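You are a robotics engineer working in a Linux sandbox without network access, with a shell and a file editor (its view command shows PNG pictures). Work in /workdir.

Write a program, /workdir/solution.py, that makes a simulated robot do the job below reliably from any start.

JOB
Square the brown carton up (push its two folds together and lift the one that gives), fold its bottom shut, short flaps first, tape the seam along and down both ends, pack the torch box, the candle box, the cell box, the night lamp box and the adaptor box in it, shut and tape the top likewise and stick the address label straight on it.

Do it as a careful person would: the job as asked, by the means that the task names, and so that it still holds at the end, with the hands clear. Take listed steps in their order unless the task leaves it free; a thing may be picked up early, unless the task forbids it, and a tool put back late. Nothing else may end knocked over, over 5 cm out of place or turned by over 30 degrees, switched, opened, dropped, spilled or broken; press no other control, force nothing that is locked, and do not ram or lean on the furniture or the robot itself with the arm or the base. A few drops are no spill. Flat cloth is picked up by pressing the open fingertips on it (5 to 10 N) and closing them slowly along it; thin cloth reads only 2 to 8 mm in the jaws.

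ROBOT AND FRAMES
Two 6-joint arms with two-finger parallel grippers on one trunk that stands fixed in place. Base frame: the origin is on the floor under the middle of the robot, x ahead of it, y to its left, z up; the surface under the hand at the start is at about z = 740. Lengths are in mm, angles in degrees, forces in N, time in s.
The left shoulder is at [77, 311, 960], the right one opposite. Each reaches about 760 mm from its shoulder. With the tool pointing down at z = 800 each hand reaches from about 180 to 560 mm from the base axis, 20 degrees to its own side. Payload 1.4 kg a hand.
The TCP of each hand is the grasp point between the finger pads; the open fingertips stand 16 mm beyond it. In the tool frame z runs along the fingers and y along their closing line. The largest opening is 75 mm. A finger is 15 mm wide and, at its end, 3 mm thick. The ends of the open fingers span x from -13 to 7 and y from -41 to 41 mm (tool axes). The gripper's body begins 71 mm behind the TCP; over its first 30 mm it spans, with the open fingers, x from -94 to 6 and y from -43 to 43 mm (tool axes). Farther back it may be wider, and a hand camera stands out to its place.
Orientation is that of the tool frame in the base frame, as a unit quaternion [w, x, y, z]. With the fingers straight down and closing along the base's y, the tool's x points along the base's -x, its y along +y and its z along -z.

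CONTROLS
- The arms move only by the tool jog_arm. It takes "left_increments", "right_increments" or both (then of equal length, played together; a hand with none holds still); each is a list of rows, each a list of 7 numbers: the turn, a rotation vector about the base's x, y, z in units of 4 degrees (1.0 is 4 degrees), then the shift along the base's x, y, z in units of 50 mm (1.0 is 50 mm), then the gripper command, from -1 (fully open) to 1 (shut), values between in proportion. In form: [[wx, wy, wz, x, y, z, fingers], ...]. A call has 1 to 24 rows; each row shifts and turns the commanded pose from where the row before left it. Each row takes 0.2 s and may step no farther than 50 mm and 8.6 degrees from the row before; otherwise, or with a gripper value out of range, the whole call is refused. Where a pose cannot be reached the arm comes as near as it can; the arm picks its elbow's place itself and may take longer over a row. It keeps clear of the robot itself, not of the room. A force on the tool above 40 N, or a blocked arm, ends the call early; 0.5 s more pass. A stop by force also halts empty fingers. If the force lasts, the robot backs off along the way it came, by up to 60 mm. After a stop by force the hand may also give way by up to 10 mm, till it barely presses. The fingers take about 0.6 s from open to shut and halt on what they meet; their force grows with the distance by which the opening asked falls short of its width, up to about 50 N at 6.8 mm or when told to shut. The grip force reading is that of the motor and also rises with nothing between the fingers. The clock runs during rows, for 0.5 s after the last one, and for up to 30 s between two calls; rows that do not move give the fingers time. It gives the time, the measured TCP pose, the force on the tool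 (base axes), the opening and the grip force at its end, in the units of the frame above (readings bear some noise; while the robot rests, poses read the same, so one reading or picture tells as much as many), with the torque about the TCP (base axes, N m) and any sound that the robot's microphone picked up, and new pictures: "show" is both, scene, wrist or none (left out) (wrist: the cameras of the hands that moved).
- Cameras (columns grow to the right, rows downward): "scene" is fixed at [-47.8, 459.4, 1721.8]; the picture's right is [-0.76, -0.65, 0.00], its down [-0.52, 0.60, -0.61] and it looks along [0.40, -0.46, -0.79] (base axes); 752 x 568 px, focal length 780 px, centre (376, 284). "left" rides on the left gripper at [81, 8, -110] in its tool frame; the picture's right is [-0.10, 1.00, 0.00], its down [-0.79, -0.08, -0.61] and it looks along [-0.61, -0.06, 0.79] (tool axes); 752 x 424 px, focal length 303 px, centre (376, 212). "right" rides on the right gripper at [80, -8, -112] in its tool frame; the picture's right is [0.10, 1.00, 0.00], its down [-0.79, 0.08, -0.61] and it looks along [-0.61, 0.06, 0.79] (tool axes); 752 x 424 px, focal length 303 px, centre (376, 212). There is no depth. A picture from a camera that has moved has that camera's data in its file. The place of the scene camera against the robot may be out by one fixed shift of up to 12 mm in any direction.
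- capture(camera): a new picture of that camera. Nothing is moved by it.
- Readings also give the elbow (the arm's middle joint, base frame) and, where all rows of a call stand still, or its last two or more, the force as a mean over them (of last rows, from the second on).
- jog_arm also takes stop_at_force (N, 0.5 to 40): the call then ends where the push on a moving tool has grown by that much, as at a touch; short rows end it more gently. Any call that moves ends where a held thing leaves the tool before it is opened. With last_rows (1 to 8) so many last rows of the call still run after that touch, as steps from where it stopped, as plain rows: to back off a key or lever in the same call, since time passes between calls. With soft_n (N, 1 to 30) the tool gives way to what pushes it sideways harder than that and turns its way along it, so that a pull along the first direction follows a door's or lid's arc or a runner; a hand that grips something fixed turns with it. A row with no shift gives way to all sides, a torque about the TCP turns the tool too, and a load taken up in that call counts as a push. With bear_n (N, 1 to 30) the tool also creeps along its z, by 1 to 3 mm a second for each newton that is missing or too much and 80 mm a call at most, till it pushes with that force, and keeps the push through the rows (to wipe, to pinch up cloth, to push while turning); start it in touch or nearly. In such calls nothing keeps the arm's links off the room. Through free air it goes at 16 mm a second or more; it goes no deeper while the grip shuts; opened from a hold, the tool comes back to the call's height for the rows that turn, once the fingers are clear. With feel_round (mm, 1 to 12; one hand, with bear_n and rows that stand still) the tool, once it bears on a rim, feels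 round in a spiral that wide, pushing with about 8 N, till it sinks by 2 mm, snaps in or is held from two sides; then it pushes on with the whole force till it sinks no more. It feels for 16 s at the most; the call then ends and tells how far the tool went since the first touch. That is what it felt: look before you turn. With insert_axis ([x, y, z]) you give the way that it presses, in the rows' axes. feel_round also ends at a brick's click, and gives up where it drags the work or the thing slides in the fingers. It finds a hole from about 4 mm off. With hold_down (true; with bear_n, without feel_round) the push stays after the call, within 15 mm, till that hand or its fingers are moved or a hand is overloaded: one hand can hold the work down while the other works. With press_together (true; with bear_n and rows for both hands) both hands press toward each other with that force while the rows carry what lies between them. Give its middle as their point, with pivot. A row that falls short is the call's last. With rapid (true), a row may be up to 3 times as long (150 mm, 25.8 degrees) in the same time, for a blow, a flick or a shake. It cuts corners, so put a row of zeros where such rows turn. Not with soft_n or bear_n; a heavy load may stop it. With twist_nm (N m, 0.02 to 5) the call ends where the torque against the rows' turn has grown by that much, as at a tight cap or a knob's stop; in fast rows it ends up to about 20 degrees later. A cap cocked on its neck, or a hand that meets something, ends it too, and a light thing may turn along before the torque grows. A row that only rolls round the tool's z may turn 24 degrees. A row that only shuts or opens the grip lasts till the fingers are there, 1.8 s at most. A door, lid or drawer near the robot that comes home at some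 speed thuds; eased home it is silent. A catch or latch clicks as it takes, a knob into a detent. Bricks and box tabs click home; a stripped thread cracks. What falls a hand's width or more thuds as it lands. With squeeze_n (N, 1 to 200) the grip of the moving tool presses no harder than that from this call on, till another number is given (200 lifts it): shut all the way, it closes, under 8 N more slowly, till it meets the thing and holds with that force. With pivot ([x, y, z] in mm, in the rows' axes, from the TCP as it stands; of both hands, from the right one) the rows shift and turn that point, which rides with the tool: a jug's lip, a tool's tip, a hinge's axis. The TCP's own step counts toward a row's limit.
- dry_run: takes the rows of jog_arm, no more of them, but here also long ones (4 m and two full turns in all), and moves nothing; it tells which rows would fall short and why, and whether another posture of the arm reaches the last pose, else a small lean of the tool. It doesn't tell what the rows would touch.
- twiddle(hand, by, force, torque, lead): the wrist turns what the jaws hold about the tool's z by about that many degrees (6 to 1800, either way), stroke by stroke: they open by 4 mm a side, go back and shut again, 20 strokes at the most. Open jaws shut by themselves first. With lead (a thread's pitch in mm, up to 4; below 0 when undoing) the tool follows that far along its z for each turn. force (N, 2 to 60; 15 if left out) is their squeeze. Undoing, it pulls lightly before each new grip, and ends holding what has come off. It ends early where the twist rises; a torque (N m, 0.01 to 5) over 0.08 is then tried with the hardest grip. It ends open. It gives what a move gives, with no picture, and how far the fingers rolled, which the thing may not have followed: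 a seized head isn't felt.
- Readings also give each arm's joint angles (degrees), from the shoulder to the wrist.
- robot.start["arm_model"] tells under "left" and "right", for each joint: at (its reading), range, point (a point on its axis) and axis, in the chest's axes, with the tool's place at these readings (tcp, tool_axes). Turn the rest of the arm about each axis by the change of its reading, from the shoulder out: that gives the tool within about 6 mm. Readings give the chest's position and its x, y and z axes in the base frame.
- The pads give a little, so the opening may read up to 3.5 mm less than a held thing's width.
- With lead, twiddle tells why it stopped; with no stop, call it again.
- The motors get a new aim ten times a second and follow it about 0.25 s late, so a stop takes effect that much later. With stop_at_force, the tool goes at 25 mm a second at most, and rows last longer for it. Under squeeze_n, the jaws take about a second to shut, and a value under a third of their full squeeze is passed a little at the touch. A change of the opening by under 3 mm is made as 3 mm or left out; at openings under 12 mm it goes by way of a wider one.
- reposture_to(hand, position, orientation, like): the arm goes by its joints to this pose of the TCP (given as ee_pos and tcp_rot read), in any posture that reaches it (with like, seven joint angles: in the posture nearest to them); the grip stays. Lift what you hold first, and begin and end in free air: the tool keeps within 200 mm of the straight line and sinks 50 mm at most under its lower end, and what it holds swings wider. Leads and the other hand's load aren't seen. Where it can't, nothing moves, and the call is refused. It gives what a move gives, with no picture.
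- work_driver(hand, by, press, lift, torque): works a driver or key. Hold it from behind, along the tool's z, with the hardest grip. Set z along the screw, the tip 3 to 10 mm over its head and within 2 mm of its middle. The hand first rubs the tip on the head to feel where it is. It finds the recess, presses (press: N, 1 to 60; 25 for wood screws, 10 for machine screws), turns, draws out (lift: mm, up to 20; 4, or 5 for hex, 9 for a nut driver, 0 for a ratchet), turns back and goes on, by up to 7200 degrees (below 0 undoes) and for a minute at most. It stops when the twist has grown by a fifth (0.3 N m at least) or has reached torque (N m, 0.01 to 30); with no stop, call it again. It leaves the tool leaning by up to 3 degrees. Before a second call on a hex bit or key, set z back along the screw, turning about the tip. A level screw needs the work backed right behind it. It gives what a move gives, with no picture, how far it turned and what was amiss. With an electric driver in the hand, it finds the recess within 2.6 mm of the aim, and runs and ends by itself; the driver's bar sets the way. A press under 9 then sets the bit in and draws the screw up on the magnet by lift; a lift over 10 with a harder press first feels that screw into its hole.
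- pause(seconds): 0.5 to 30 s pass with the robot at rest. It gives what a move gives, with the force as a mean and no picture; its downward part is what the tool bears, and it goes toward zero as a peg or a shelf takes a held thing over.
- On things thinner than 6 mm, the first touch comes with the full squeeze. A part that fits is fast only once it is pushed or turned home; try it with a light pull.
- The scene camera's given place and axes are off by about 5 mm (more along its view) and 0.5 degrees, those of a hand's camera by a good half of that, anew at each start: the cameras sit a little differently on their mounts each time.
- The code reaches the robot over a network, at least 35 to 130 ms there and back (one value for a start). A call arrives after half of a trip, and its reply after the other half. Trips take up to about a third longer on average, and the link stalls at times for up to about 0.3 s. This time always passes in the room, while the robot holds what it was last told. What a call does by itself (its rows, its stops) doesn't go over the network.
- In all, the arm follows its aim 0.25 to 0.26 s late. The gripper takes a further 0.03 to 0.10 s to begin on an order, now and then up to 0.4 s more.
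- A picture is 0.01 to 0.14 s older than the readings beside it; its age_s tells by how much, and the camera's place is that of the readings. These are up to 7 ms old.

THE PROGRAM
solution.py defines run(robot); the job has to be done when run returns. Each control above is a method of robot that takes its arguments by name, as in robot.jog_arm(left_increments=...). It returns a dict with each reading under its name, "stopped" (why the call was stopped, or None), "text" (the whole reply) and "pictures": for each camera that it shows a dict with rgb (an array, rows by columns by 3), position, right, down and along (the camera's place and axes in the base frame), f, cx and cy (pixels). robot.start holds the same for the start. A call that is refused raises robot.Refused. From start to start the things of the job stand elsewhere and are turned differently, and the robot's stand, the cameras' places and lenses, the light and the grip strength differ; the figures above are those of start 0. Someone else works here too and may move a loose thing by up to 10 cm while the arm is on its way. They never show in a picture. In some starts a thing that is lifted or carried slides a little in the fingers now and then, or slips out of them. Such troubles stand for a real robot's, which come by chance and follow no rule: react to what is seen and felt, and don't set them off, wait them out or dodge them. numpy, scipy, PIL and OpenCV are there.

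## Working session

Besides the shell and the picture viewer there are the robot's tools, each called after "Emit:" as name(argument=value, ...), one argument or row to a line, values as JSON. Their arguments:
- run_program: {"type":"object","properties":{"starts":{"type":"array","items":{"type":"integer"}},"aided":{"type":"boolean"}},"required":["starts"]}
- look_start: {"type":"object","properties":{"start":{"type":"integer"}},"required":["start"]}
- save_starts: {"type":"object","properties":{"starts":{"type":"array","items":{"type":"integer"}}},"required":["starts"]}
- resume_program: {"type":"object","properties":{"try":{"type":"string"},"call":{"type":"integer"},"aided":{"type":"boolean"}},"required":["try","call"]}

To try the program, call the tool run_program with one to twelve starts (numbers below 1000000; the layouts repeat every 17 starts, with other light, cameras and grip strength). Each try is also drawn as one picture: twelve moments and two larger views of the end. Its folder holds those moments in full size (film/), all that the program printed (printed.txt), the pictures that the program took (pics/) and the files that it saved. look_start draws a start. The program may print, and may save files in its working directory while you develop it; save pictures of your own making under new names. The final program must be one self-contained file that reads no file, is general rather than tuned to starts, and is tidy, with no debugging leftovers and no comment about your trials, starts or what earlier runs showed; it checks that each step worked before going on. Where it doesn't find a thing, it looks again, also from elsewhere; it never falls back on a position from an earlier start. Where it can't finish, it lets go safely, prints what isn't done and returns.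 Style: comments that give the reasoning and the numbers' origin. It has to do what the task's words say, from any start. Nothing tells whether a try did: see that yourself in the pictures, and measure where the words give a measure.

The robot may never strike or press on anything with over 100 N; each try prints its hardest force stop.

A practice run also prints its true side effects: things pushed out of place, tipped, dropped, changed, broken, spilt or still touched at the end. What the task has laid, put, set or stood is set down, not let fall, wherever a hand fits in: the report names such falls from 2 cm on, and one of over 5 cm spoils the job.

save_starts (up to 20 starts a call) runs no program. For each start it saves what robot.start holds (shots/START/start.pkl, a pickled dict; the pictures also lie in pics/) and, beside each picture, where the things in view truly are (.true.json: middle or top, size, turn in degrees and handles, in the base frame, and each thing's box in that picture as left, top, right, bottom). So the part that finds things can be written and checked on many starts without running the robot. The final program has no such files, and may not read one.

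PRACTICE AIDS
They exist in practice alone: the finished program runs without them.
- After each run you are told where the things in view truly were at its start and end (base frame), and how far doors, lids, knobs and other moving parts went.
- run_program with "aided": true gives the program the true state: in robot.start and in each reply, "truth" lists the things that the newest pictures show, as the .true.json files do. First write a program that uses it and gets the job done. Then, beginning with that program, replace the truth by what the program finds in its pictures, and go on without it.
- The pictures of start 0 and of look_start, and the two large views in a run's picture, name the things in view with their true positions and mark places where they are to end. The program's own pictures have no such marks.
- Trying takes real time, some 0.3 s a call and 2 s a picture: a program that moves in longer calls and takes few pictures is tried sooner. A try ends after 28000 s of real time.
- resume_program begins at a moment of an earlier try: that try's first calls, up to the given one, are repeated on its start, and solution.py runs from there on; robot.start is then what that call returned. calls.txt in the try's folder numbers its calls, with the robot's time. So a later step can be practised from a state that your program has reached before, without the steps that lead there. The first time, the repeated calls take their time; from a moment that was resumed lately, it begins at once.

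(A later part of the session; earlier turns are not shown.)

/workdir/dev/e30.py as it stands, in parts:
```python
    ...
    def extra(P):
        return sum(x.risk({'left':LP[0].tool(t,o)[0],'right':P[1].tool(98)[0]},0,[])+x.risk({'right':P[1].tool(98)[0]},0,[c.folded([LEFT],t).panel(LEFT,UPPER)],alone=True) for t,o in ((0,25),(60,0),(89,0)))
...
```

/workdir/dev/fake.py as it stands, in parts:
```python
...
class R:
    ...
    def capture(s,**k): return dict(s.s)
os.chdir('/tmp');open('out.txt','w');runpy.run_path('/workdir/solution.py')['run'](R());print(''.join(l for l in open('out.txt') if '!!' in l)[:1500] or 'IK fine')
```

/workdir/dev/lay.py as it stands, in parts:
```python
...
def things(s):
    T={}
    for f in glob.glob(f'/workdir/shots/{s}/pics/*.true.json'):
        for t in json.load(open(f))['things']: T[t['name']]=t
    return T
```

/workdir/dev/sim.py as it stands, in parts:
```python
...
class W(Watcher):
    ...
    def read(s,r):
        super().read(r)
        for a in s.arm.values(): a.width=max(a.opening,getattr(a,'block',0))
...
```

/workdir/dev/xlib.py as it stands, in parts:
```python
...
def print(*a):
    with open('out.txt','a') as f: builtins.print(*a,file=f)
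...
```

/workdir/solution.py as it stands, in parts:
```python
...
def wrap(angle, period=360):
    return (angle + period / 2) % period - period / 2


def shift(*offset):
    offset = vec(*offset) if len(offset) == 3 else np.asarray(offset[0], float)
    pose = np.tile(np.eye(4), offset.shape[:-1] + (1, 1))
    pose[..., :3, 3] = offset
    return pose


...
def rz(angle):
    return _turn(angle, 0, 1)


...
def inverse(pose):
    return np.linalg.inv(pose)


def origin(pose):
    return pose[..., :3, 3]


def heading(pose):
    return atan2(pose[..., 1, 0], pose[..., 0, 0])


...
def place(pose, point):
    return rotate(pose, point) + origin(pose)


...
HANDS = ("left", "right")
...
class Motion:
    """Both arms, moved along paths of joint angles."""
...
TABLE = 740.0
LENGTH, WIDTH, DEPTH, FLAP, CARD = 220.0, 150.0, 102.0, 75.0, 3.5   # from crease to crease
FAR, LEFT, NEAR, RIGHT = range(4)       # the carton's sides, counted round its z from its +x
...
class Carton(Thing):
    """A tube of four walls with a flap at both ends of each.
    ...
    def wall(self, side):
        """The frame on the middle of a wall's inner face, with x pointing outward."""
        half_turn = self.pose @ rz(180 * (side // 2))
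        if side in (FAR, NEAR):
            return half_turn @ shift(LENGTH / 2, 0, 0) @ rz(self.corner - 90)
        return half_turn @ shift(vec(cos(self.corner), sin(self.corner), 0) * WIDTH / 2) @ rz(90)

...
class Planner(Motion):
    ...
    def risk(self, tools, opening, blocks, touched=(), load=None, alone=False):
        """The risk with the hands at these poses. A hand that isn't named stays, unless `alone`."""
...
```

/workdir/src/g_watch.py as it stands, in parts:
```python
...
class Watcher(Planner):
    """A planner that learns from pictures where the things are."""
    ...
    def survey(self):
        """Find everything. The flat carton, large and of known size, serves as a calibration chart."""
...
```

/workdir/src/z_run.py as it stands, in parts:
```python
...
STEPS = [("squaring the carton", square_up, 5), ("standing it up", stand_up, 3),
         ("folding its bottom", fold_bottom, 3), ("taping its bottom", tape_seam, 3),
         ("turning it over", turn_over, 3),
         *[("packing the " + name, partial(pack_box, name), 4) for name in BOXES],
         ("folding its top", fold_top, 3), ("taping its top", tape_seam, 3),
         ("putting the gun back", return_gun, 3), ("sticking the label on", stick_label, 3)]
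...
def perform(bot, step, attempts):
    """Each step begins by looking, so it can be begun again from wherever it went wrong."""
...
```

```bash
cd /workdir && cat src/i_tape.py src/j_pack.py src/k_label.py src/z_run.py
```

```text
# ---------------------------------------------------------------------------------------------
# Taping. The gun is drawn toward the robot: up the far wall, along the seam, down the near wall.
# A stage of that stroke is the roller's middle (along the seam, above the top) and the gun's pitch.
# ---------------------------------------------------------------------------------------------

TOP = DEPTH / 2 + 2                             # the shut flaps' outer face, from the middle
END = LENGTH / 2 + CARD + ROLLER_RADIUS         # the roller's middle when it touches an end wall
TIP_BACK = 110.0                                # the carton is drawn back by this as it tips over
# The handle is held next to the roll, near the gun's balance point. The arm can make the stroke
# only with its camera over the roll, but can't turn that far to a gun that points away from it.
PLAIN_GRIP = shift(45, 0, -2) @ DOWN
WORK_GRIP = PLAIN_GRIP @ rz(180)
APPROACH = [(END + 25, 70, 85), (END + 25, 0, 85), (END + 12, -47, 85)]
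ROUND_FAR_EDGE = [(END + 2, -12, 85), (END + 2, 12, 80), (104, 18, 75)]
SEAM = [(104, 72), (80, 72), (60, 72), (20, 62), (-25, 55), (-60, 55), (-85, 50), (-103, 45)]
ROUND_NEAR_EDGE = [(-103, 16, 45), (-END - 10, 16, 45), (-END - 12, -22, 45)]
TEAR_OFF = [(-END - 25, -45, 56), (-END - 35, 20, 75), (-END - 35, 60, 75), (-END - 35, 100, 75)]


def gun_pose(top, along, height, pitch):
    return top @ shift(along, 0, height) @ ry(pitch) @ rx(90) @ shift(-ROLLER)


def work_place(bot, shape):
    """Where to stand a carton of this shape, so that it can be folded and taped."""
    level, shut = origin(grounded(shape, np.eye(4)))[2], shape.folded(range(4), 90)
    fixed, gun = bot.blocks("carton", *BOXES), fill(gun_at(inverse(WORK_GRIP)).blocks(), 45)
    on_flaps = level > TABLE + DEPTH
    room = [block((0, 0, 0), (LENGTH + 20, WIDTH + 20, 40)),
            block((130, 0, 0), (110, WIDTH + 10, 40)) if on_flaps else block((0, 0, 20), (LENGTH + 90, 70, 40))]
    room = move_balls(raised(TABLE + 20 - level), fill(room, 40))

    def poses(rows):
        return shift(rows[..., 0], rows[..., 1], level) @ rz(rows[..., 2])

    def risk(rows):
        at = poses(rows)
        # Both arms reach all four flaps best in the middle, with the seam running ahead and right.
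        total = 0.1 * (((rows - (420, 0, -32)) / (60, 50, 12)) ** 2).sum(-1) + crowding(bot, move_balls(at, room))
        total = total + nearness(bot.table_margin(place_all(at, corners(shape.blocks()))) - 10, 8)
        for stage in APPROACH + [(60, 12, 72), (-60, 12, 55), (-END, -50, 45)] + TEAR_OFF[::3]:
            tool = gun_pose(at @ raised(TOP), *stage) @ WORK_GRIP
            total = total + bot.risk({"right": tool}, HANDLE[1], fixed, shut.but(pose=at).blocks(),
                                     {"right": gun}, alone=True, margin=4)
        return total

    return poses(choose(risk, (300, -150, -55), (520, 150, -10), "stand the carton"))


def pick_gun(bot, grip):
    """Take the gun by its handle and lift it. It must have been looked at."""
    right = bot.arm["right"]
    bot.hover("right", "gun", lambda gun: raised(55) @ gun.pose @ grip)
    tool = bot.things["gun"].pose @ grip
    bot.settle({"right": tool})
    if abs(bot.fingers("right", 0) - HANDLE[1]) > 6:
        raise Trouble("the gun's handle was missed")
    bot.things["gun"].pose = tool @ shift(0, origin(inverse(tool) @ right.pose)[1], 0) @ inverse(grip)
    bot.take("right", "gun", (vec(0, 0, GUN_WEIGHT), place(inverse(grip), GUN_BALANCE)))
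    bot.move({"right": raised(45) @ tool}, speed=60, learn=0.7)


def put_gun(bot, pose):
    """Lay the gun down at this pose. The table takes its weight before the fingers open."""
    right = bot.arm["right"]
    tool = pose @ inverse(right.held.pose)
    bot.travel("right", raised(45) @ tool, 150)
    bot.settle({"right": raised(12) @ tool})
    bot.move({"right": tool}, speed=40)
    right.weight = NO_PUSH
    bot.relax("right")
    bot.move({"right": tool}, speed=40)
    bot.release("right")
    bot.things["gun"].pose = levelled(bot.things["gun"].pose, GUN_LEVEL)
    bot.move({"right": raised(65) @ tool}, speed=150)


def parking_place(bot, grips):
    """A place for the held gun, out of the carton's way, where the hand can take each of the grips."""
    blocks, gun = bot.blocks(), fill(gun_at(np.eye(4)).blocks(), 45)
    carton, label = bot.things["carton"], bot.things["feeder"].pose
    needed = [(carton.pose @ shift(30, 0, 0), vec(170, 110, 150)), (label @ shift(-80, 0, 0), vec(60, 40, 80))]

    def poses(rows):
        return shift(rows[..., 0], rows[..., 1], GUN_LEVEL) @ rz(rows[..., 2])

    def risk(rows):
        at = poses(rows)
        balls = move_balls(at, gun)
        total = nearness(gaps(balls, blocks).min(-1) - 5, 6) + 0.3 * nearness(gaps(balls, needed).min(-1), 30)
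        return total + nearness(bot.table_margin(place_all(at, vec([50, 130, 235], 0, 0))), 10) + sum(
            bot.risk({"right": at @ grip}, FULL_OPENING, blocks, alone=True) for grip in grips)

    return poses(choose(risk, (240, -640, -140), (520, -150, 120), "lay the gun down", 900))


def take_gun(bot):
    """Take the gun for work, first turning it on the table if the wrist can't turn to it."""
    gun = bot.look("gun", ["right"])
    if bot.gun_home is None or bot.risk({"right": gun.pose @ WORK_GRIP}, FULL_OPENING, bot.blocks("gun")) > 1.5:
        pick_gun(bot, PLAIN_GRIP)
        if bot.gun_home is None:
            bot.gun_home = bot.picked_from
        put_gun(bot, parking_place(bot, (PLAIN_GRIP, WORK_GRIP)))
    pick_gun(bot, WORK_GRIP)


def return_gun(bot, attempt):
    gun = bot.look("gun", ["right"])
    if bot.risk({"right": gun.pose @ PLAIN_GRIP}, FULL_OPENING, bot.blocks("gun")) > 1.5:
        pick_gun(bot, WORK_GRIP)
        put_gun(bot, parking_place(bot, (PLAIN_GRIP, WORK_GRIP)))
    pick_gun(bot, PLAIN_GRIP)
    put_gun(bot, bot.gun_home)
    bot.glance("gun", ["right", "scene"])
    if norm(place(bot.things["gun"].pose, ROLL) - place(bot.gun_home, ROLL)) > 20:
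        raise Trouble("the gun is not back in its place")


class Stroke:
    """One strip of tape over the carton's upper seam."""

    def __init__(self, bot):
        self.bot, self.arm, self.drag = bot, bot.arm["right"], 2.0
        self.top = levelled(bot.things["carton"].pose) @ raised(TOP)

    def tool(self, *stage):
        return gun_pose(self.top, *stage) @ inverse(self.arm.held.pose)

    def roller(self):
        return place(inverse(self.top) @ self.arm.pose @ self.arm.held.pose, ROLLER)

    def go(self, stages, ahead=0.0, down=0.0, learn=0.0):
        push = rotate(self.top, (ahead, 0, -down)), place(self.arm.held.pose, ROLLER)
        self.bot.move({"right": [self.tool(*stage) for stage in stages]}, {"right": push}, 60, learn)
        log("   ", stages[-1], self.roller().round(), self.bot.heard[-40:])  # DEBUG

    def roll_seam(self, stages):
        """Roll with 8 N, pulling harder where the unwinding tape holds the gun back."""
        for along, pitch in stages:
            self.go([(along, ROLLER_RADIUS, pitch)], -self.drag, 8)
            self.drag = np.clip(self.drag + 0.12 * (self.roller()[0] - along), -2, 6)

    def plan_hold(self, low, high, opening, stages):
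        """How the left hand bears on the top, clear of the gun at these stages.
        A row is its place (along, across), its tilt, its turn, its lean and its roll."""
        bot, walls = self.bot, self.bot.things["carton"].folded(range(4), 90).blocks()

        def touch(row, height=0):
            attitude = self.top @ rx(-row[..., 2]) @ rz(row[..., 3]) @ ry(-row[..., 4]) @ rz(row[..., 5]) @ DOWN
            return touching(attitude, place(self.top, vec(row[..., 0], row[..., 1], height)), DOWNWARD, opening)

        def risk(rows):
            return 0.02 * ((rows[:, 2:5] / 40) ** 2).sum(-1) + sum(
                bot.risk({"left": touch(rows)[0], "right": self.tool(*stage)}, {"left": opening, "right": HANDLE[1]},
                         bot.blocks("carton"), walls, {"right": self.arm.load}) for stage in stages)

        return partial(touch, choose(risk, low, high, "hold the carton"))

    def run(self):
        bot, left = self.bot, self.bot.arm["left"]
        bot.travel("right", self.tool(*APPROACH[0]), 150)
        bot.check_hold("right", CAMERA_ERRORS)
        self.go(APPROACH[1:2], learn=0.9)
        # The left fingers press one long flap down each. Their 20 N also keep the carton from sliding.
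        hold = self.plan_hold((-75, 0, 0, -35, 10, 0), (-40, 0, 0, 35, 50, 0), FULL_OPENING,
                              [APPROACH[2], (60, 12, 72)])
        bot.travel("left", hold(75)[0], opening=FULL_OPENING)
        bot.settle({"left": hold(58)[0]}, 2.5)
        for height, force in ((35, 5), (18, 10), (0, 20)):
            bot.press("left", hold(height), force)
        log("  hold", place(inverse(self.top) @ left.pose, hold(0)[1])); peek(bot)  # DEBUG
        if place(inverse(self.top) @ left.pose, hold(0)[1])[2] > 12:
            raise Trouble("the flaps won't go down")
        bot.things["carton"].flaps[UPPER] = 90
        self.start_tape()
        self.go(ROUND_FAR_EDGE)     # under load the soft wrist would shoot over the edge
        self.roll_seam(SEAM[:3])
        peek(bot)  # DEBUG
        # Now the roller holds the flaps, and the left hand moves aside to let it pass.
        bot.move({"left": hold(30)[0]}, speed=150)
        hold = self.plan_hold((-20, 55, 0, 0, 0, -90), (80, 55, 55, 0, 45, 90), 0,
                              [(60, 12, 72), (-40, 12, 55), (-END, -45, 45)])
        bot.travel("left", hold(25)[0], opening=0)
        for force in (0, 20):
            bot.press("left", hold(0), force)
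        peek(bot)  # DEBUG
        self.roll_seam(SEAM[3:])
        peek(bot)  # DEBUG
        self.go(ROUND_NEAR_EDGE, learn=1)
        for height in (-20, -35, -50):
            self.go([(-END, height, 45)], 4)
        peek(bot)  # DEBUG
        self.tear_off()
        bot.move({"left": hold(40)[0]}, speed=150)

    def start_tape(self):
        """Roll up the far wall. The tape is heard to unwind only if its end has stuck."""
        for force in (4, 5, 6.5):
            self.go(APPROACH[2:], learn=1)
            self.bot.heard = ""
            for height in (-47, -29, -12):
                self.go([(END, height, 85)], -force)
            if "rip" in self.bot.heard:
                return
            self.go([(END + 12, -12, 85)])
        raise Trouble("the tape does not stick")

    def tear_off(self):
        self.bot.heard = ""
        for stage in TEAR_OFF:
            self.go([stage])
        if "snap" not in self.bot.heard:
            self.go([(-END - 50, 130, 85)])


def tape_seam(bot, attempt):
    take_gun(bot)
    bot.look("carton", ["left"], carton_freedom(3, 10))
    Stroke(bot).run()
    bot.rest("left")
    put_gun(bot, parking_place(bot, (PLAIN_GRIP, WORK_GRIP)))


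# ---------------------------------------------------------------------------------------------
# Packing. The boxes go in two lanes toward the far end, which leaves the near flap room to be
# creased. A slot is a box's place along and across the carton and the height of what it lies on.
# ---------------------------------------------------------------------------------------------

SLOTS = dict(zip(BOXES, ((38, -35, 0), (37, 32, 0), (-4, 31, 30), (10, -31, 38), (70, 31, 30))))
FLOOR = 8.5 - DEPTH / 2 - 1.5   # two layers of flaps, from the carton's middle
GENTLY = 10.0                   # newtons; enough for a box, and too little to dent it


def size_of(box):
    return 2 * box.parts[0][1]


def box_grip(box, row):
    """The hand on a box, in the box's frame. A row is its place along the box and its lean."""
    height = size_of(box)[2]
    return shift(row[..., 0], 0, height / 2 - min(20, height - 8)) @ ry(-row[..., 1]) @ DOWN @ raised(-TIP)


def faced(box, hand, turn=0):
    """The same box, described with its x turned by 0 or 90 degrees and pointing away from the arm."""
    pose = box.pose @ rz(turn)
    turn += 180 * (pose[:2, 0] @ (origin(pose) - ARM_BASE[hand])[:2] < 0)
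    return box.reframed(rz(turn))


def pick_box(bot, hand, name, row):
    grip, arm = box_grip(bot.things[name], row), bot.arm[hand]
    bot.hover(hand, name, lambda box: raised(15) @ box.pose @ grip @ raised(-40))
    box = bot.things[name]
    tool = box.pose @ grip
    bot.settle({hand: tool})
    width = bot.fingers(hand, 0, GENTLY, rows=7)
    log("  width", width)  # DEBUG
    if abs(width - size_of(box)[1]) > 6:
        raise Trouble("the %s was missed" % name)
    box.pose = tool @ shift(0, origin(inverse(tool) @ arm.pose)[1], 0) @ inverse(grip)
    bot.take(hand, name)
    bot.move({hand: raised(15) @ tool @ raised(-30)}, learn=0.7)


def put_box(bot, hand, pose, opening):
    tool = pose @ inverse(bot.arm[hand].held.pose)
    bot.settle({hand: raised(8) @ tool}, 2)
    bot.move({hand: raised(-2) @ tool}, speed=30)
    bot.release(hand, opening)


def bring_nearer(bot, name):
    """Move a box to where the left hand can take it squarely."""
    others, lying = bot.blocks(name), bot.things[name]

    def spots(box, rows):
        return shift(rows[..., 2], rows[..., 3], origin(box.pose)[2]) @ rz(rows[..., 4])

    def risk(hand, turn, rows):
        box = faced(lying, hand, turn)
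        grip, spot = box_grip(box, rows), spots(box, rows) @ rz(turn)
        balls = move_balls(spot, fill(box.parts, 30))
        total = nearness(gaps(balls, others).min(-1), 6) + nearness(bot.table_margin(balls[..., :3]), 8)
        total = total + 0.01 * (rows[:, 0] / 10) ** 2 + 0.1 * abs(turn) / 90
        for at in (box.pose, raised(45) @ box.pose, spot):
            total = total + bot.risk({hand: at @ grip}, FULL_OPENING, others, alone=True)
        for lean in (0, 30):
            later = spots(box, rows) @ box_grip(box, vec(0, lean))
            total = total + bot.risk({"left": later}, FULL_OPENING, others, alone=True)
        return total

    bounds = (-10, 0, 230, -100, -100), (10, 60, 520, 480, 60)
    options = [(hand, turn) for hand in HANDS for turn in (0, 90, -90)
               if size_of(faced(lying, hand, turn))[1] < FULL_OPENING - 6]
    hand, turn = min(options, key=lambda option: least(partial(risk, *option), *bounds, 300, 4)[0])
    row = choose(partial(risk, hand, turn), *bounds, "reach the " + name, 600)
    log("  by", hand, turn)  # DEBUG
    box = bot.things[name] = faced(lying, hand, turn)
    spot = spots(box, row) @ rz(turn)
    bot.rest(OTHER[hand])
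    pick_box(bot, hand, name, row)
    above = raised(45) @ spot @ box_grip(box, row)
    bot.travel(hand, above, 180)
    put_box(bot, hand, spot, FULL_OPENING)
    bot.move({hand: above}, speed=150)
    bot.things[name] = box.but(pose=spot).reframed(rz(-turn))
    bot.rest("right")


def way_in(carton, name, box, row, share):
    """The box on its way into its slot (share 0) from above the flaps (1). The row gives its tilt
    toward the middle, and how far ahead and how pitched it starts."""
    along, across, level = SLOTS[name]
    middle = vec(along + row[..., 1] * share**2, across * (1 - share / 2),
                 FLOOR + level + size_of(box)[2] / 2 + (195 - level) * share)
    return levelled(carton.pose) @ shift(middle) @ rx(row[..., 0] * np.sign(across)) @ ry(-row[..., 2] * share**2)


def pack_box(name, bot, attempt):
    bot.rest("right")
    carton = bot.things["carton"]

    def risk(rows):
        grip, others = box_grip(box, rows), bot.blocks(name)
        total = 0.05 * ((rows[:, 0] - 5) / 15) ** 2 + 0.03 * (rows[:, 2] / 8) ** 2
        total = total + bot.risk({"left": box.pose @ grip}, FULL_OPENING, others)
        steps = []
        for share in (0, 0.25, 0.5, 0.75, 1):
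            at = way_in(carton, name, box, rows[:, 2:], share)
            steps.append(bot.risk({"left": at @ grip}, opening, others) + (share > 0) * nearness(
                gaps(move_balls(at, fill(box.parts, 30)), carton.blocks()).min(-1), 3))
        return total + np.max(steps, 0)

    bounds = (-12, -10, 0, -40, -10), (22, 40, 12, 40, 30)
    box = bot.things[name] = faced(bot.look(name, ["left"]), "left")
    opening = size_of(box)[1] + 8
    if least(risk, *bounds)[0] > 0.7:
        bring_nearer(bot, name)
        box = bot.things[name]
    row = choose(risk, *bounds, "pack the " + name)
    pick_box(bot, "left", name, row)
    held = bot.arm["left"].held

    def tools(*shares):
        return [way_in(carton, name, box, row[2:], share) @ inverse(held.pose) for share in shares]

    bot.travel("left", tools(1)[0], 180)
    bot.check_hold("left", ["left"])
    bot.glance("carton", ["right", "scene"], carton_freedom(1, 3, 0))
    carton = bot.things["carton"]
    bot.move({"left": tools(1, 0.75, 0.5, 0.25)}, speed=100, learn=0.8)
    put_box(bot, "left", way_in(carton, name, box, row[2:], 0), opening)
    del bot.things[name]
    bot.move({"left": tools(0.25, 0.5, 0.75, 0.95)}, speed=150)


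# ---------------------------------------------------------------------------------------------
# The label. It is pinched by the end that sticks out of the feeder and laid along the seam, its
# drooping far end first. The left hand dabs that end down before the right one lets go.
# ---------------------------------------------------------------------------------------------


def label_grip(row):
    """The hand on the label, 22 mm in from its end. A row is its turn, its pitch and its side."""
    return (shift(22 - LABEL[0] / 2, 0, 0) @ rz(row[..., 0]) @ ry(90 + row[..., 1])
            @ rz(90 + 180 * np.round(row[..., 2])) @ raised(-TIP))


def stick_label(bot, attempt):
    carton = bot.look("carton", HANDS, carton_freedom(3, 2))
    feeder = bot.look("feeder", ["right"])
    top, others = levelled(carton.pose) @ raised(TOP), bot.blocks("feeder")

    def risk(rows):
        total = 0.01 * (rows[:, 0] / 30) ** 2 + 0.03 * ((rows[:, 1] - 15) / 10) ** 2
        for at in (feeder.pose, feeder.pose @ shift(-40, 0, 0), top @ raised(20), top @ shift(-50, 0, 20)):
            total = total + bot.risk({"right": at @ label_grip(rows)}, 20, others + feeder.blocks()[1:], alone=True)
        return total

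    grip = label_grip(choose(risk, (-60, 0, 0), (60, 35, 1), "take the label"))
    bot.rest("left")
    bot.hover("right", "feeder", lambda thing: thing.pose @ shift(-45, 0, 0) @ grip, 30)
    tool = bot.things["feeder"].pose @ grip
    bot.settle({"right": bot.things["feeder"].pose @ shift(-28, 0, 0) @ grip})
    bot.settle({"right": tool})
    width = bot.fingers("right", 0)
    log("  width", width)  # DEBUG
    if width < 0.15:
        raise Trouble("the label was missed")
    bot.move({"right": raised(25) @ tool}, speed=40)
    bot.move({"right": raised(130) @ tool})
    bot.travel("right", top @ shift(15, 0, 95) @ grip, 150)
    bot.settle({"right": top @ shift(15, 0, 75) @ grip})
    bot.move({"right": [top @ shift(*step) @ grip for step in ((8, 0, 50), (0, 0, 30), (-4, 0, 20))]}, speed=40)

    def dab(row, along, height=0):
        return touching(top @ rx(-row[..., 0]) @ ry(-row[..., 1]) @ rz(row[..., 2]) @ DOWN,
                        place(top, (along, 0, height)), DOWNWARD)

    def dab_risk(rows):
        return 0.02 * ((rows[:, :2] / 30) ** 2).sum(-1) + sum(
            bot.risk({"left": dab(rows, along)[0]}, 0, bot.blocks("carton"), carton.blocks()) for along in (0, 45))

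    row = choose(dab_risk, (0, -30, -150), (50, 45, 150), "press the label on")
    bot.travel("left", dab(row, 25, 35)[0], opening=0)
    for force in (0, 6):
        bot.press("left", dab(row, 25), force)
    bot.fingers("right", 16)
    bot.move({"right": top @ shift(-50, 0, 20) @ grip}, speed=30)
    bot.move({"right": top @ shift(-60, -60, 90) @ grip}, speed=150)
    for last, along in ((25, 0), (0, -25), (-25, -47), (-47, 47)):
        bot.move({"left": [dab(row, last, 18)[0], dab(row, along, 18)[0], dab(row, along)[0]]})
        bot.press("left", dab(row, along), 6)
    bot.move({"left": dab(row, along, 50)[0]}, speed=150)


# ---------------------------------------------------------------------------------------------
# The job.
# ---------------------------------------------------------------------------------------------

STEPS = [("squaring the carton", square_up, 5), ("standing it up", stand_up, 3),
         ("folding its bottom", fold_bottom, 3), ("taping its bottom", tape_seam, 3),
         ("turning it over", turn_over, 3),
         *[("packing the " + name, partial(pack_box, name), 4) for name in BOXES],
         ("folding its top", fold_top, 3), ("taping its top", tape_seam, 3),
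         ("putting the gun back", return_gun, 3), ("sticking the label on", stick_label, 3)]


def let_go(bot):
    """After a trouble: lay down what is still held, and take both hands out of the work."""
    for hand, arm in bot.arm.items():
        if arm.held and arm.width > 8:
            if arm.holds == "gun":
                put_gun(bot, bot.picked_from)
            else:
                bot.travel(hand, raised(45) @ bot.picked_from @ inverse(arm.held.pose), 150)
                put_box(bot, hand, bot.picked_from, FULL_OPENING)
        elif arm.held:      # it has slipped out, and lies somewhere below
            name = arm.holds
            bot.release(hand)
            bot.things[name].pose = levelled(bot.things[name].pose, origin(bot.picked_from)[2])
        elif arm.width > arm.opening + 1:
            bot.fingers(hand, min(arm.width + 25, FULL_OPENING))
        bot.relax(hand)
        bot.move({hand: [arm.pose, raised(25) @ arm.pose @ raised(-35)]})
    bot.rest(*HANDS)


def perform(bot, step, attempts):
    """Each step begins by looking, so it can be begun again from wherever it went wrong."""
    for attempt in range(attempts):
        try:
            return step(bot, attempt)
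        except Trouble as trouble:
            log("!! TROUBLE", trouble); peek(bot)  # DEBUG
            let_go(bot)
            if attempt == attempts - 1:
                raise


def run(robot):
    bot, left_to_do = Watcher(robot), list(STEPS)
    try:
        bot.survey()
        while left_to_do:
            perform(bot, *left_to_do[0][1:])
            left_to_do.pop(0)
        bot.rest(*HANDS)
    except (Trouble, robot.Refused) as trouble:
        print("Stopped: %s. Not done: %s." % (trouble, "; ".join(name for name, *_ in left_to_do) or "nothing"))
```

```bash
cd /workdir && cat dev/dbg.py dev/sim.py dev/lib.py dev/ed.py dev/mk2.sh dev/data.py dev/v5.py; ls dev dev/lay 2>/dev/null; ls runs | tail -30
```

```text
import pickle, builtins
np.set_printoptions(precision=1, suppress=True, linewidth=200)
def log(*a):
    with open('out.txt','a') as f: builtins.print(*[round(float(x),1) if isinstance(x,(float,np.floating)) else x for x in a],file=f)
def truth(rep): return {t['name']:t for t in rep.get('truth',[])}
def brief(rep, pat='carton'):
    T=truth(rep); o=[]
    for n,t in sorted(T.items()):
        if not any(p in n for p in pat.split('|')) or 'leaflet' in n or 'inside' in n: continue
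        if 'now' in t: o.append('' if abs(t['now'])<.5 or 'back wall' in n else ''.join(w[0] for w in n.split()[2:])+f"={t['now']:.1f}")
        else: o.append(f"{n}:{[int(v) for v in t['centre']]} yaw {t.get('yaw')} tilt {t.get('tilt')}")
    log('   T',' '.join(filter(None,o))); return T
OFF5={'left':np.array([0.36,-0.79,1.17,-1.57,1.11,0.12]),'right':np.array([-0.09,1.81,-2.14,1.5,0.31,0.03])}
class Spy:
    """counts calls, logs unusual reply lines"""
    def __init__(s,r): s.r=r;s.n=0;s.start=r.start;s.Refused=r.Refused;s.last={k:v for k,v in r.start.items() if k.startswith(('left_','right_'))}
    def __getattr__(s,name):
        def f(**k):
            rep=getattr(s.r,name)(**k);s.n+=1
            if name=='capture':
                with open('shots.pkl','ab') as f: pickle.dump(dict(n=s.n,camera=k['camera'],truth=truth(rep),last=s.last,pic={a:b for a,b in rep.get('pictures',{}).get(k['camera'],{}).items() if a!='rgb'}),f)
            else:
                s.last={k:v for k,v in rep.items() if k.startswith(('left_','right_'))}
                pickle.dump([{k:v for k,v in rep.items() if k!='pictures'}],open('log.pkl','wb')) if 'left_ee_pos' in rep else 0
                for l in rep['text'].split('\n'):
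                    if l and not l.startswith(('left_','right_','chest','time','left joints allow','right joints allow','truth','stops so')): log('  >>',s.n,l[:200])
            return rep
        return f
def explain(risk,row):
    import sys
    g=risk.__globals__;old=g['nearness'];o=[]
    def spy(gap,scale):
        v=old(gap,scale)
        if np.max(v)>.1:
            n=sys._getframe(1).f_code.co_name
            o.append(f"{ {('<genexpr>',2):'finger',('<genexpr>',4):'palm',('<genexpr>',7):'arm',('<genexpr>',5):'load',('risk',3):'joint',('risk',5):'pair'}.get((n,scale),n+str(scale))}{np.min(gap):.0f}")
        if sys._getframe(1).f_code.co_name=='risk' and scale==3: o.insert(len(o)-(np.max(v)>.1),'|')
        return v
    g['nearness']=spy;risk(row[None]);g['nearness']=old;log('     why',*o)
"""offline planning check: python dev/sim.py LAYOUT... [--to N] ; perfect robot, vision = expectation. log in /tmp/sim_N.txt"""
import sys,time,pickle,json,glob,traceback,builtins
exec(open('/workdir/dev/lib.py').read());exec(compile(open('/workdir/src/z_run.py').read(),'z_run','exec'));exec(open('/workdir/dev/data.py').read());exec('def explain'+open('/workdir/dev/dbg.py').read().split('def explain')[1].split('\n#--')[0])
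from multiprocessing import Pool
def log(*a): builtins.print(*[round(float(x),1) if isinstance(x,(float,np.floating)) else x for x in a],file=OUT,flush=True)
peek=judge=lambda *a,**k:None
class R:
    class Refused(Exception): pass
    def __init__(s,st): s.start=st;s.s={k:v for k,v in st.items() if k.startswith(('left_','right_'))};s.s.update(text='heard: rip snap',stopped=None);s.t=0;s.n=0;s.pics=0
    def jog_arm(s,**k):
        for h in HANDS:
            for r in k.get(h+'_increments',[]):
                assert norm(np.array(r[3:6]))<=1 and norm(np.array(r[:3]))*4<=8.6
                s.s[h+'_ee_pos']=np.array(s.s[h+'_ee_pos'])+np.array(r[3:6])*50;s.s[h+'_tcp_rot']=np.roll((Rotation.from_rotvec(np.array(r[:3])*4,degrees=True)*Rotation.from_quat(np.roll(s.s[h+'_tcp_rot'],-1))).as_quat(),1);n=len(k[h+'_increments'])
        s.t+=.6+.2*n;s.n+=1;return dict(s.s)
    def reposture_to(s,**k): return dict(s.s)
    def pause(s,seconds): s.t+=seconds;return dict(s.s)
Arm.lead=lambda s,q,p:0*q
FRICTION*=0
class W(Watcher):
    def view(s,n): s.robot.pics+=1
    def glance(s,n,c,*a,**k): s.robot.pics+=len(c);return True
    def check_hold(s,h,c): s.robot.pics+=len(c)
    def read(s,r):
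        super().read(r)
        for a in s.arm.values(): a.width=max(a.opening,getattr(a,'block',0))
    def fingers(s,h,o,*a,**k):
        f=sys._getframe(1);s.arm[h].block=0 if o else {'pick_gun':lambda:19,'pick_box':lambda:size_of(f.f_locals['box'])[1]}.get(f.f_code.co_name,lambda:1)()
        return super().fingers(h,o,*a,**k)
    def move(s,poses,*a,**k):
        for h,p in poses.items():
            q,m=s.arm[h].joints(np.reshape(p,(-1,4,4)))
            if m.min()<1: log('!! IK',sys._getframe(1).f_code.co_name,sys._getframe(1).f_lineno,h,q[m.argmin()],m.min())
        return super().move(poses,*a,**k)
def world(i):
    st=pickle.load(open(f'/workdir/shots/{i}/start.pkl','rb'));b=W(R(st))
    for h in HANDS: b.cameras[h].mount=View(b.cameras[h],st['pictures'][h],b.arm).mount
    P={n:t.pose for n,t in pickle.load(open(f'/tmp/040_start{i}.pkl','rb'))[0].items()} if not os.path.exists(f'/workdir/dev/lay/{i}.pkl') else pickle.load(open(f'/workdir/dev/lay/{i}.pkl','rb'))
    b.things={n:Carton(p,2.) if n=='carton' else box_at(n,p) if n in BOXES else globals()[n+'_at'](p) for n,p in P.items()};return b
def opt(k,d): return int(sys.argv[sys.argv.index(k)+1]) if k in sys.argv else d
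def one(i):
    global OUT;OUT=open(f'/tmp/sim_{i}.txt','w');t0=time.time();k0=opt('--from',0);b=pickle.load(open(f'/tmp/sim_{i}_{k0}.pkl','rb')) if k0 else world(i);end='ok'
    try:
        for k,(n,f,_) in list(enumerate(STEPS))[k0:opt('--to',99)]:
            log('==',k,n,'t=%.0f cpu=%.0f'%(b.robot.t,time.time()-t0));f(b,0);pickle.dump(b,open(f'/tmp/sim_{i}_{k+1}.pkl','wb'))
    except Trouble as e: end=f'{k} {n}: {e}'
    except Exception: end=traceback.format_exc()[-700:]
    L=open(f'/tmp/sim_{i}.txt').read().split('\n');bad=[re.sub(r'\[.*\]','',l).strip()[5:]+' ('+L[j+1].strip()[4:90]+')' if 'plan' in l else l[:90] for j,l in enumerate(L) if '!!' in l or ' risk ' in l and float(l.split()[-1])>opt('--over',8)/10]
    builtins.print(i,end,'sim %.0fs calls %d pics %d cpu %.0fs'%(b.robot.t,b.robot.n,b.robot.pics,time.time()-t0),*['\n     '+x for x in bad],flush=True)
import re
if __name__=='__main__': Pool(2).map(one,[int(a) for a in sys.argv[1].split(',')],1)
import glob
for f in sorted(glob.glob('/workdir/src/[a-y]_*.py')): exec(compile(open(f).read(),f,'exec'))
np.set_printoptions(precision=1,suppress=True,linewidth=170)
def sub(p,*pairs):
    import glob
    p=(glob.glob('/workdir/src/'+p+'*') or ['/workdir/'+p])[0];s=open(p).read()
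    for a,b in zip(pairs[::2],pairs[1::2]):
        if isinstance(a,tuple): i=s.index(a[0]);j=s.index(a[1],i) if a[1] else len(s);s=s[:i]+b+s[j:]
        else:
            assert a in s,(p,a);s=s.replace(a,b)
    open(p,'w').write(s)
#!/bin/bash
cd /workdir; (cat src/[a-y]_*.py dev/dbg.py; cd dev; cat "$@") > solution.py
import pickle,glob,os
def shots(run):
    d=f'/workdir/runs/{run}';o=[];f=open(d+'/shots.pkl','rb')
    try:
        while 1: o.append(pickle.load(f))
    except EOFError: pass
    P=sorted(glob.glob(d+'/pics/*.png'),key=lambda p:int(os.path.basename(p).split('_')[0]))[-len(o):]
    for s,p in zip(o,P):
        assert s['camera'] in os.path.basename(p),(s['n'],p);s['file']=p
    return o
def rgb(s): return cv2.imread(s['file'])[...,::-1]
def truths(S):
    T={}
    for s in S: T.update(s['truth'])
    return T
R40=[f'040_start{i}' for i in (0,1,2,3,4,6,7,8,9,10,11,13)]
import time
log=lambda *a:None
explain=lambda *a:None
class FR:
    def __init__(s,last): s.start=last
def mkview(s,cams):
    return View(cams[s['camera']],dict(s['pic'],rgb=rgb(s)),Motion(FR(s['last'])).arm)
def flat_at(x,y,yaw):
    c=Carton(np.eye(4),2.);P=shift(x,y,TABLE+CARD)@rz(yaw)@np.array([[0,0,-1,0],[-1,0,0,0],[0,1,0,0],[0,0,0,1.]])
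    c.pose=P@shift(-origin(c.wall(RIGHT)));return c
def draw(V,S,out,cols=2,scale=1,crop=None):
    ims=[]
    for v,s in zip(V,S):
        im=cv2.resize(cv2.imread(s['file']),None,fx=scale,fy=scale,interpolation=cv2.INTER_CUBIC);pts=[]
        for l,o in fit_once.lines:
            if l.view is v:
                for p,ok in zip(l.pixels+l.normals*o[:,None],l.match(o,1.2)[1]>.4): cv2.circle(im,np.int32(np.round((p+.5)*scale-.5)).tolist(),1,(0,255,0) if ok else (255,0,255),-1);pts.append(p*scale)
        if crop:
            if not pts: continue
            im=cv2.getRectSubPix(im,crop,tuple(np.mean(pts,0).round()))
        else: im=im[:int(424*scale)] if im.shape[0]<=424*scale+1 else im[int(72*scale):int(72*scale)+int(424*scale)]
        ims.append(im)
    while len(ims)%cols: ims.append(ims[0]*0)
    cv2.imwrite(out,np.vstack([np.hstack(ims[i:i+cols]) for i in range(0,len(ims),cols)]))
ON=vec(50,50,0,0,0,20);ONC=np.r_[ON,[0]*9]
def survey_views(r):
    S=shots(r);T=truths(S);S=[S[0]]+[S[1+12*k+i] for k in (0,1) for i in (0,1,2,3,4,7,8,9,10)]
    cams={n:Camera(n) for n in CAMERA_ERRORS};V=[mkview(s,cams) for s in S]
    for c in cams.values(): c.grey=np.median(np.vstack([v.table_shades() for v in V if v.camera is c]),0)
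    return S,T,cams,V
def surveyed(r):
    S,T,cams,V=survey_views(r);TH,E=pickle.load(open(f'/tmp/{r}.pkl','rb'))
    for n,k in cams.items(): k.errors=E[n]
    for v in V: v.aim()
    return S,T,cams,V,TH
def wire(im,v,blocks,scale=1,col=(0,255,0),off=(0,0)):
    for b in blocks:
        P=np.int32(np.round(((v.project(corners([b]))+.5)*scale-.5-off)*16))
        for i in range(8):
            for k in (1,2,4):
                if not i&k: cv2.line(im,P[i].tolist(),P[i|k].tolist(),col,1,cv2.LINE_AA,4)
def closeups(V,S,pt,size,px,blocks=(),n=99):
    o=[]
    for v,s in zip(V,S):
        p=v.project(np.array([pt]))[0];z=place(inverse(v.pose),pt)[2]
        if z>50 and 40<p[0]<712 and 30<p[1]<v.free.shape[0]-30 and v.free[int(p[1]),int(p[0])]:
            k=px/(size*v.focal/z);off=(p+.5)*k-px/2;im=cv2.warpAffine(cv2.imread(s['file']),np.array([[k,0,(k-1)/2-off[0]],[0,k,(k-1)/2-off[1]]]),(px,px),flags=cv2.INTER_CUBIC)
            im=np.uint8(255*(im/255.)**.7);wire(im,v,blocks,k,off=off);o.append((z,im))
    return [im for z,im in sorted(o,key=lambda a:a[0])[:n]]
def sheet(ims,cols,out='/tmp/m.png'):
    ims=list(ims)
    while len(ims)%cols: ims.append(ims[0]*0)
    cv2.imwrite(out,np.vstack([np.hstack(ims[i:i+cols]) for i in range(0,len(ims),cols)]))
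Motion_anchor=Motion.anchor
class FR:
    class Refused(Exception): pass
    def __init__(s,last): s.start=dict(last,text='')
    def reposture_to(s,**k): return s.start
exec(open('/workdir/dev/lib.py').read());exec(open('/workdir/dev/data.py').read())
from multiprocessing import Pool
def one(r):
    t0=time.time();S,T,cams,V=survey_views(r);w=Watcher(FR(S[0]['last']));w.cameras=cams;w.tour=lambda:V;o=[r[9:]]
    try: w.survey()
    except Trouble as e: o.append(str(e))
    TH=w.things;t=T['brown carton'];G=flat_at(*t['centre'][:2],t['yaw']+90).pose@inverse(TH['carton'].pose)
    for n in list(TH)[1:]:
        P=G@TH[n].pose;t=T.get({'gun':'red tape gun','feeder':'address label'}.get(n,n),dict(centre=(0,0,0),yaw=0))
        p=place(P,(93.3,17.5,0)) if n=='gun' else origin(P);e=(p-t['centre'])[:2]
        o.append('|%s %s %.0f %.2f'%(n[:3],np.round(e).astype(int) if norm(e)>4 else '',wrap(heading(P)-t['yaw'],180 if n in BOXES else 90),TH[n].proof))
    pickle.dump((TH,{n:k.errors for n,k in cams.items()}),open(f'/tmp/{r}.pkl','wb'))
    return ' '.join(o)+' %.0fs'%(time.time()-t0)
print('\n'.join(Pool(2).map(one,R40)))
dev:
cal1.py
cal2.py
cal3.py
cal3b.py
data.py
dbg.py
design.py
e1.py
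e10.py
e11.py
e12.py
e13.py
e14.py
e15.py
e16.py
e17.py
e18.py
e19.py
e2.py
e20.py
e21.py
e22.py
e23.py
e24.py
e25.py
e26.py
e27.py
e28.py
e29.py
e3.py
e30.py
e31.py
e32.py
e33.py
e4.py
e5.py
e6.py
e7.py
e8.py
e9.py
ed.py
fake.py
fs.py
fs2.py
geo.py
kin.py
last.sh
lay.py
lib.py
mk.sh
mk2.sh
mont.py
off5.py
sim.py
t0.py
t1.py
tapesearch.py
ts2.py
v1.py
v2.py
v3.py
v4.py
v5.py
v6.py
v7.py
xlib.py
022_start5
023_start5
024_start5
025_start5
026_start5
027_start5
028_start5
029_start5
030_start5
031_start5
032_start5
033_start5
034_start5
035_start5
036_start5
037_start5
038_start5
039_start5
040_start0
040_start1
040_start10
040_start11
040_start13
040_start2
040_start3
040_start4
040_start6
040_start7
040_start8
040_start9
```

```bash
cd /workdir && cp dev/dbg.py old/dbg_ctx6.py && cat > dev/dbg.py <<'EOF'
import pickle, builtins, base64, time, traceback, sys
np.set_printoptions(precision=1, suppress=True, linewidth=200)
def log(*a):
    with open('out.txt','a') as f: builtins.print(*[round(float(x),1) if isinstance(x,(float,np.floating)) else x for x in a],file=f)
def truth(rep): return {t['name']:t for t in rep.get('truth',[])}
def brief(T):
    o=[]
    for n,t in sorted(T.items()):
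        if 'carton' not in n or 'leaflet' in n or 'inside' in n: continue
        if 'now' in t: o.append('' if abs(t['now'])<1.5 or 'back wall' in n else ''.join(w[0] for w in n.split()[2:])+f"={t['now']:.0f}")
        else: o.append(f"{[int(v) for v in t['centre']]} yaw {t.get('yaw')} tilt {t.get('tilt')}")
    return ' '.join(filter(None,o))
class Spy:
    """counts calls, logs unusual reply lines"""
    def __init__(s,r,n=0): s.r=r;s.n=n;s.start=r.start;s.Refused=r.Refused;s.T=truth(r.start);s.t=r.start.get('time',0);s.G=np.eye(4);s.last={k:v for k,v in r.start.items() if k.startswith(('left_','right_'))}
    def __getattr__(s,name):
        def f(**k):
            try: rep=getattr(s.r,name)(**k)
            except s.Refused as e: s.n+=1;log('  >> REFUSED',s.n,name,str(e)[:200]);raise
            s.n+=1;s.T.update(truth(rep));s.t=rep.get('time',s.t)
            if name=='capture':
                with open('shots.pkl','ab') as f: pickle.dump(dict(n=s.n,camera=k['camera'],truth=truth(rep),last=s.last,pic={a:b for a,b in rep.get('pictures',{}).get(k['camera'],{}).items() if a!='rgb'}),f)
            else:
                s.last={k:v for k,v in rep.items() if k.startswith(('left_','right_'))}
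                for l in rep['text'].split('\n'):
                    if l and not l.startswith(('left_','right_','chest','time','left joints allow','right joints allow','truth','stops so')): log('  >>',s.n,l[:200])
            return rep
        return f
def peek(bot,*cams):
    for c in cams or ('scene',): bot.robot.capture(camera=c)
    log('   #%d'%bot.robot.n,brief(bot.robot.T))
def judge(bot,name,thing):
    T=bot.robot.T;G=bot.robot.G;o=['   see #%d %s %.2f'%(bot.robot.n,name,thing.proof)]
    if name=='carton':
        o+=[origin(thing.pose).round(),heading(thing.pose),'c',thing.corner,thing.flaps[0].round()]
        if 'brown carton' in T: o+=['err',min((place(G@thing.wall(s),(CARD/2,0,0))-T['brown carton']['centre'] for s in (LEFT,RIGHT)),key=norm).round(),'|',brief(T)]
    else:
        t=T.get({'gun':'red tape gun','feeder':'address label'}.get(name,name));o+=[origin(thing.pose).round(),heading(thing.pose)]
        if t: o+=['err',(place(G@thing.pose,(93.3,17.5,0) if name=='gun' else (0,0,0))-t['centre']).round(),wrap(heading(G@thing.pose)-t['yaw'],90),'tilt',t.get('tilt')]
    log(*o)
def state(bot):
    th=lambda t:None if t is None else (type(t).__name__,vars(t))
    return dict(things={n:th(t) for n,t in bot.things.items()},cams={n:vars(c) for n,c in bot.cameras.items()},G=bot.robot.G,
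        arms={h:dict({k:v for k,v in vars(a).items() if k not in('ideal',)},held=th(a.held)) for h,a in bot.arm.items()},
        rest={k:v for k,v in vars(bot).items() if k not in('robot','arm','things','cameras','reply')},n=bot.robot.n)
def restore(bot,S):
    def th(t):
        if t is None: return None
        o=object.__new__(globals()[t[0]]);vars(o).update(t[1]);return o
    bot.things={n:th(t) for n,t in S['things'].items()};vars(bot).update(S['rest']);bot.robot.G=S['G'];bot.robot.n=S['n']
    for n,c in S['cams'].items(): vars(bot.cameras[n]).update(c)
    for h,a in S['arms'].items(): vars(bot.arm[h]).update(a,held=th(a['held']))
def explain(risk,row):
    g=globals();old=g['nearness'];o=[]
    def spy(gap,scale):
        v=old(gap,scale)
        if np.max(v)>.1:
            n=sys._getframe(1).f_code.co_name
            o.append(f"{ {('<genexpr>',2):'finger',('<genexpr>',4):'palm',('<genexpr>',7):'arm',('<genexpr>',5):'load',('risk',3):'joint',('risk',5):'pair'}.get((n,scale),n+str(scale))}:{np.min(gap):.0f}")
        if sys._getframe(1).f_code.co_name=='risk' and scale==3: o.insert(len(o)-(np.max(v)>.1),'|')
        return v
    g['nearness']=spy;risk(row[None]);g['nearness']=old;log('     why',*o)
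#--
_glance=Watcher.glance
def glance(bot,name,cameras,*a,**k):
    with open('glances.pkl','ab') as f: pickle.dump((bot.robot.n,name,tuple(cameras),state(bot)),f)
    return _glance(bot,name,cameras,*a,**k)
Watcher.glance=glance
def debug_run(robot,first=0,last=99,S=None,tries=9):
    spy=Spy(robot);t0=time.process_time();end='all done'
    if S:
        a=Motion.anchor;Motion.anchor=lambda *a:None;bot=Watcher(spy);Motion.anchor=a;restore(bot,pickle.loads(base64.b64decode(S)))
    else: bot=Watcher(spy)
    k=-1;name='survey'
    try:
        if not S:
            bot.survey();t=spy.T.get('brown carton')
            if t:
                c=Carton(np.eye(4),2.);P=shift(*t['centre'][:2],TABLE+CARD)@rz(t['yaw']+90)@np.array([[0,0,-1,0],[-1,0,0,0],[0,1,0,0],[0,0,0,1.]])@shift(-origin(c.wall(RIGHT)))
                spy.G=P@inverse(bot.things['carton'].pose)
            log('gauge',origin(spy.G),heading(spy.G),*[a.offset for a in bot.arm.values()])
            for n,t in bot.things.items(): judge(bot,n,t)
        for k,(name,step,n) in list(enumerate(STEPS))[first:last]:
            log('== %d %s call %d t=%.0f cpu=%.0f'%(k,name,spy.n,spy.t,time.process_time()-t0));pickle.dump(state(bot),open('state_%d.pkl'%k,'wb'))
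            perform(bot,step,min(n,tries))
        pickle.dump(state(bot),open('state_%d.pkl'%(k+1),'wb'));log('== end call %d t=%.0f cpu=%.0f'%(spy.n,spy.t,time.process_time()-t0))
        bot.rest(*HANDS)
    except (Trouble,robot.Refused) as e: end='%d %s: %s'%(k,name,e)
    except Exception: end=traceback.format_exc()[-900:]
    peek(bot);log('END',end)
EOF
cat > dev/build.py <<'EOF'
"""python dev/build.py final | debug [--to K] [--tries N] [--resume RUN K] [extra.py]"""
import sys,glob,re,base64,pickle
A=sys.argv[1:];src=''.join(open(f).read() for f in sorted(glob.glob('/workdir/src/[a-z]_*.py')))
def opt(k,d): return A[A.index(k)+1] if k in A else d
if A[0]=='final': src=''.join(l for l in src.splitlines(True) if '# DEBUG' not in l)
else:
    S=None;first=0
    if '--resume' in A:
        run,first=A[A.index('--resume')+1:][:2];b=open(f'/workdir/runs/{run}/state_{first}.pkl','rb').read();S=base64.b64encode(b);print('resume at call',pickle.loads(b)['n'])
    src+='\n'+open('/workdir/dev/dbg.py').read()+f"\ndef run(robot): debug_run(robot,{first},{opt('--to',99)},{S!r},{opt('--tries',9)})\n"
    for a in A:
        if a.endswith('.py'): src+=open('/workdir/dev/'+a).read()
compile(src,'s','exec');open('/workdir/solution.py','w').write(src)
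EOF
export OMP_NUM_THREADS=1 OPENBLAS_NUM_THREADS=1; ls /tmp/040_start*.pkl | wc -l; time timeout 500 python dev/sim.py 4,11 --to 3; cat /tmp/sim_4.txt /tmp/sim_11.txt; head -5 runs/040_start0/calls.txt | cut -c1-200; ls runs/040_start0/pics | head -5
```

```text
12
4 1 standing it up: no room to carry the carton sim 63s calls 33 pics 9 cpu 8s 
     carry the carton  risk 6.27 (| finger:-0 | finger:-0 palm:-7 | finger:1 | finger:1 | finger:1 | finger:-0 | finger:)
11 ok sim 140s calls 68 pics 15 cpu 13s 
     carry the carton  risk 1.47 (| joint:1 | joint:-2 | | joint:4 | | |)
== 0 squaring the carton t=0 cpu=0
  squaring here 1.97 [ 20.  -22.9  35.   31.   -0.8  -3.4]
  plan square up [ 33.2 -12.7  25.7  34.1  -5.6  14.7  56.5 -69.5 -12. ] risk 0.15
  plan slide the carton [-0.7 -4.3  0.1] risk 0.00
  squaring here 0.06 [ 33.4 -14.6  18.7  31.9  -4.3   7.4]
  pin [-118.    18.7    3.5]
   10 [-0. -0. -0.]
   20 [-0. -0. -0.]
   32 [-0. -0.  0.]
   45 [-0.  0. -0.]
   60 [ 0.  0. -0.]
   75 [0. 0. 0.]
   90 [0. 0. 0.]
   105 [-0.  0.  0.]
   120 [0. 0. 0.]
   135.0 [-0. -0. -0.]
== 1 standing it up t=63 cpu=3
  plan stand the carton [432.8   7.7 -28.9] risk 0.04
  plan carry the carton [ 25.6 -66.    0.9  17.5] risk 6.27
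     why | finger:-0 | finger:-0 palm:-7 | finger:1 | finger:1 | finger:1 | finger:-0 | finger:-1
== 0 squaring the carton t=0 cpu=0
  squaring here 0.41 [ 35.9  -6.   10.4  31.4  21.9 -15.2]
  pin [-118.    10.4    3.5]
   10 [ 0. -0. -0.]
   20 [ 0. -0.  0.]
   32 [-0. -0. -0.]
   45 [-0.  0. -0.]
   60 [ 0. -0.  0.]
   75 [ 0.  0. -0.]
   90 [-0. -0. -0.]
   105 [0. 0. 0.]
   120 [-0.  0.  0.]
   135.0 [0. 0. 0.]
== 1 standing it up t=46 cpu=1
  plan stand the carton [469.3 -32.2 -32.2] risk 0.16
  plan carry the carton [ 9.9 64.2  0.3 14. ] risk 1.47
     why | joint:1 | joint:-2 | | joint:4 | | |
  by right 2
== 2 folding its bottom t=73 cpu=8
  plan fold the flaps [ 58.7  14.5   2.9  19.8 124.5  -1.4  25.   -0.7  40.   12.3 154.6  -0.7] risk 0.66
     why | | | | | | palm:9 | | risk2:4
    6 l [ 0. -0. -0.] 4.0 r [-0. -0.  0.] 4.0
    20 l [-0.  0.  0.] 4.0 r [-0. -0.  0.] 4.0
    40 l [-0. -0. -0.] 4.0 r [-0. -0.  0.] 4.0
    60 l [ 0.  0. -0.] 4.0 r [ 0. -0.  0.] 4.0
    80 l [-0. -0.  0.] 4.0 r [ 0. -0.  0.] 4.0
    100 l [ 0.  0. -0.] 4.0 r [ 0. -0.  0.] 4.0
    120 l [-0.  0. -0.] 4.0 r [-0. -0.  0.] 4.0
    135 l [-0.  0. -0.] 4.0 r [-0. -0.  0.] 4.0
    150.0 l [-0. -0. -0.] 4.0 r [ 0. -0.  0.] 4.0
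    150.0 l [-0. -0. -0.] 4.0 r [ 0. -0.  0.] 4.0
  plan fold the flaps [  51.9   39.9  -27.6  -18.7 -155.7   -3.    46.1   45.     1.3    3.  -121.8    3. ] risk 0.01
    4 l [ 0. -0.  0.] 4.0 r [ 0. -0. -0.] 4.0
    12 l [ 0. -0. -0.] 4.0 r [ 0. -0.  0.] 4.0
    25 l [-0.  0. -0.] 4.0 r [0. 0. 0.] 4.0
    40 l [ 0. -0. -0.] 4.0 r [ 0. -0. -0.] 4.0
    55 l [ 0.  0. -0.] 4.0 r [ 0. -0. -0.] 4.0
    70 l [0. 0. 0.] 4.0 r [0. 0. 0.] 4.0
    82 l [0. 0. 0.] 4.0 r [ 0. -0.  0.] 4.0
    89.0 l [ 0. -0. -0.] 4.0 r [ 0. -0.  0.] 4.0
    89.0 l [ 0. -0. -0.] 4.0 r [ 0. -0.  0.] 4.0
1 2.0 s jog_arm
2 4.2 s jog_arm
3 4.2 s capture
4 7.2 s jog_arm
5 8.3 s pause
000_left.json
000_left.png
000_right.json
000_right.png
000_scene.json
real	0m13.324s
user	0m21.063s
sys	0m0.273s
```

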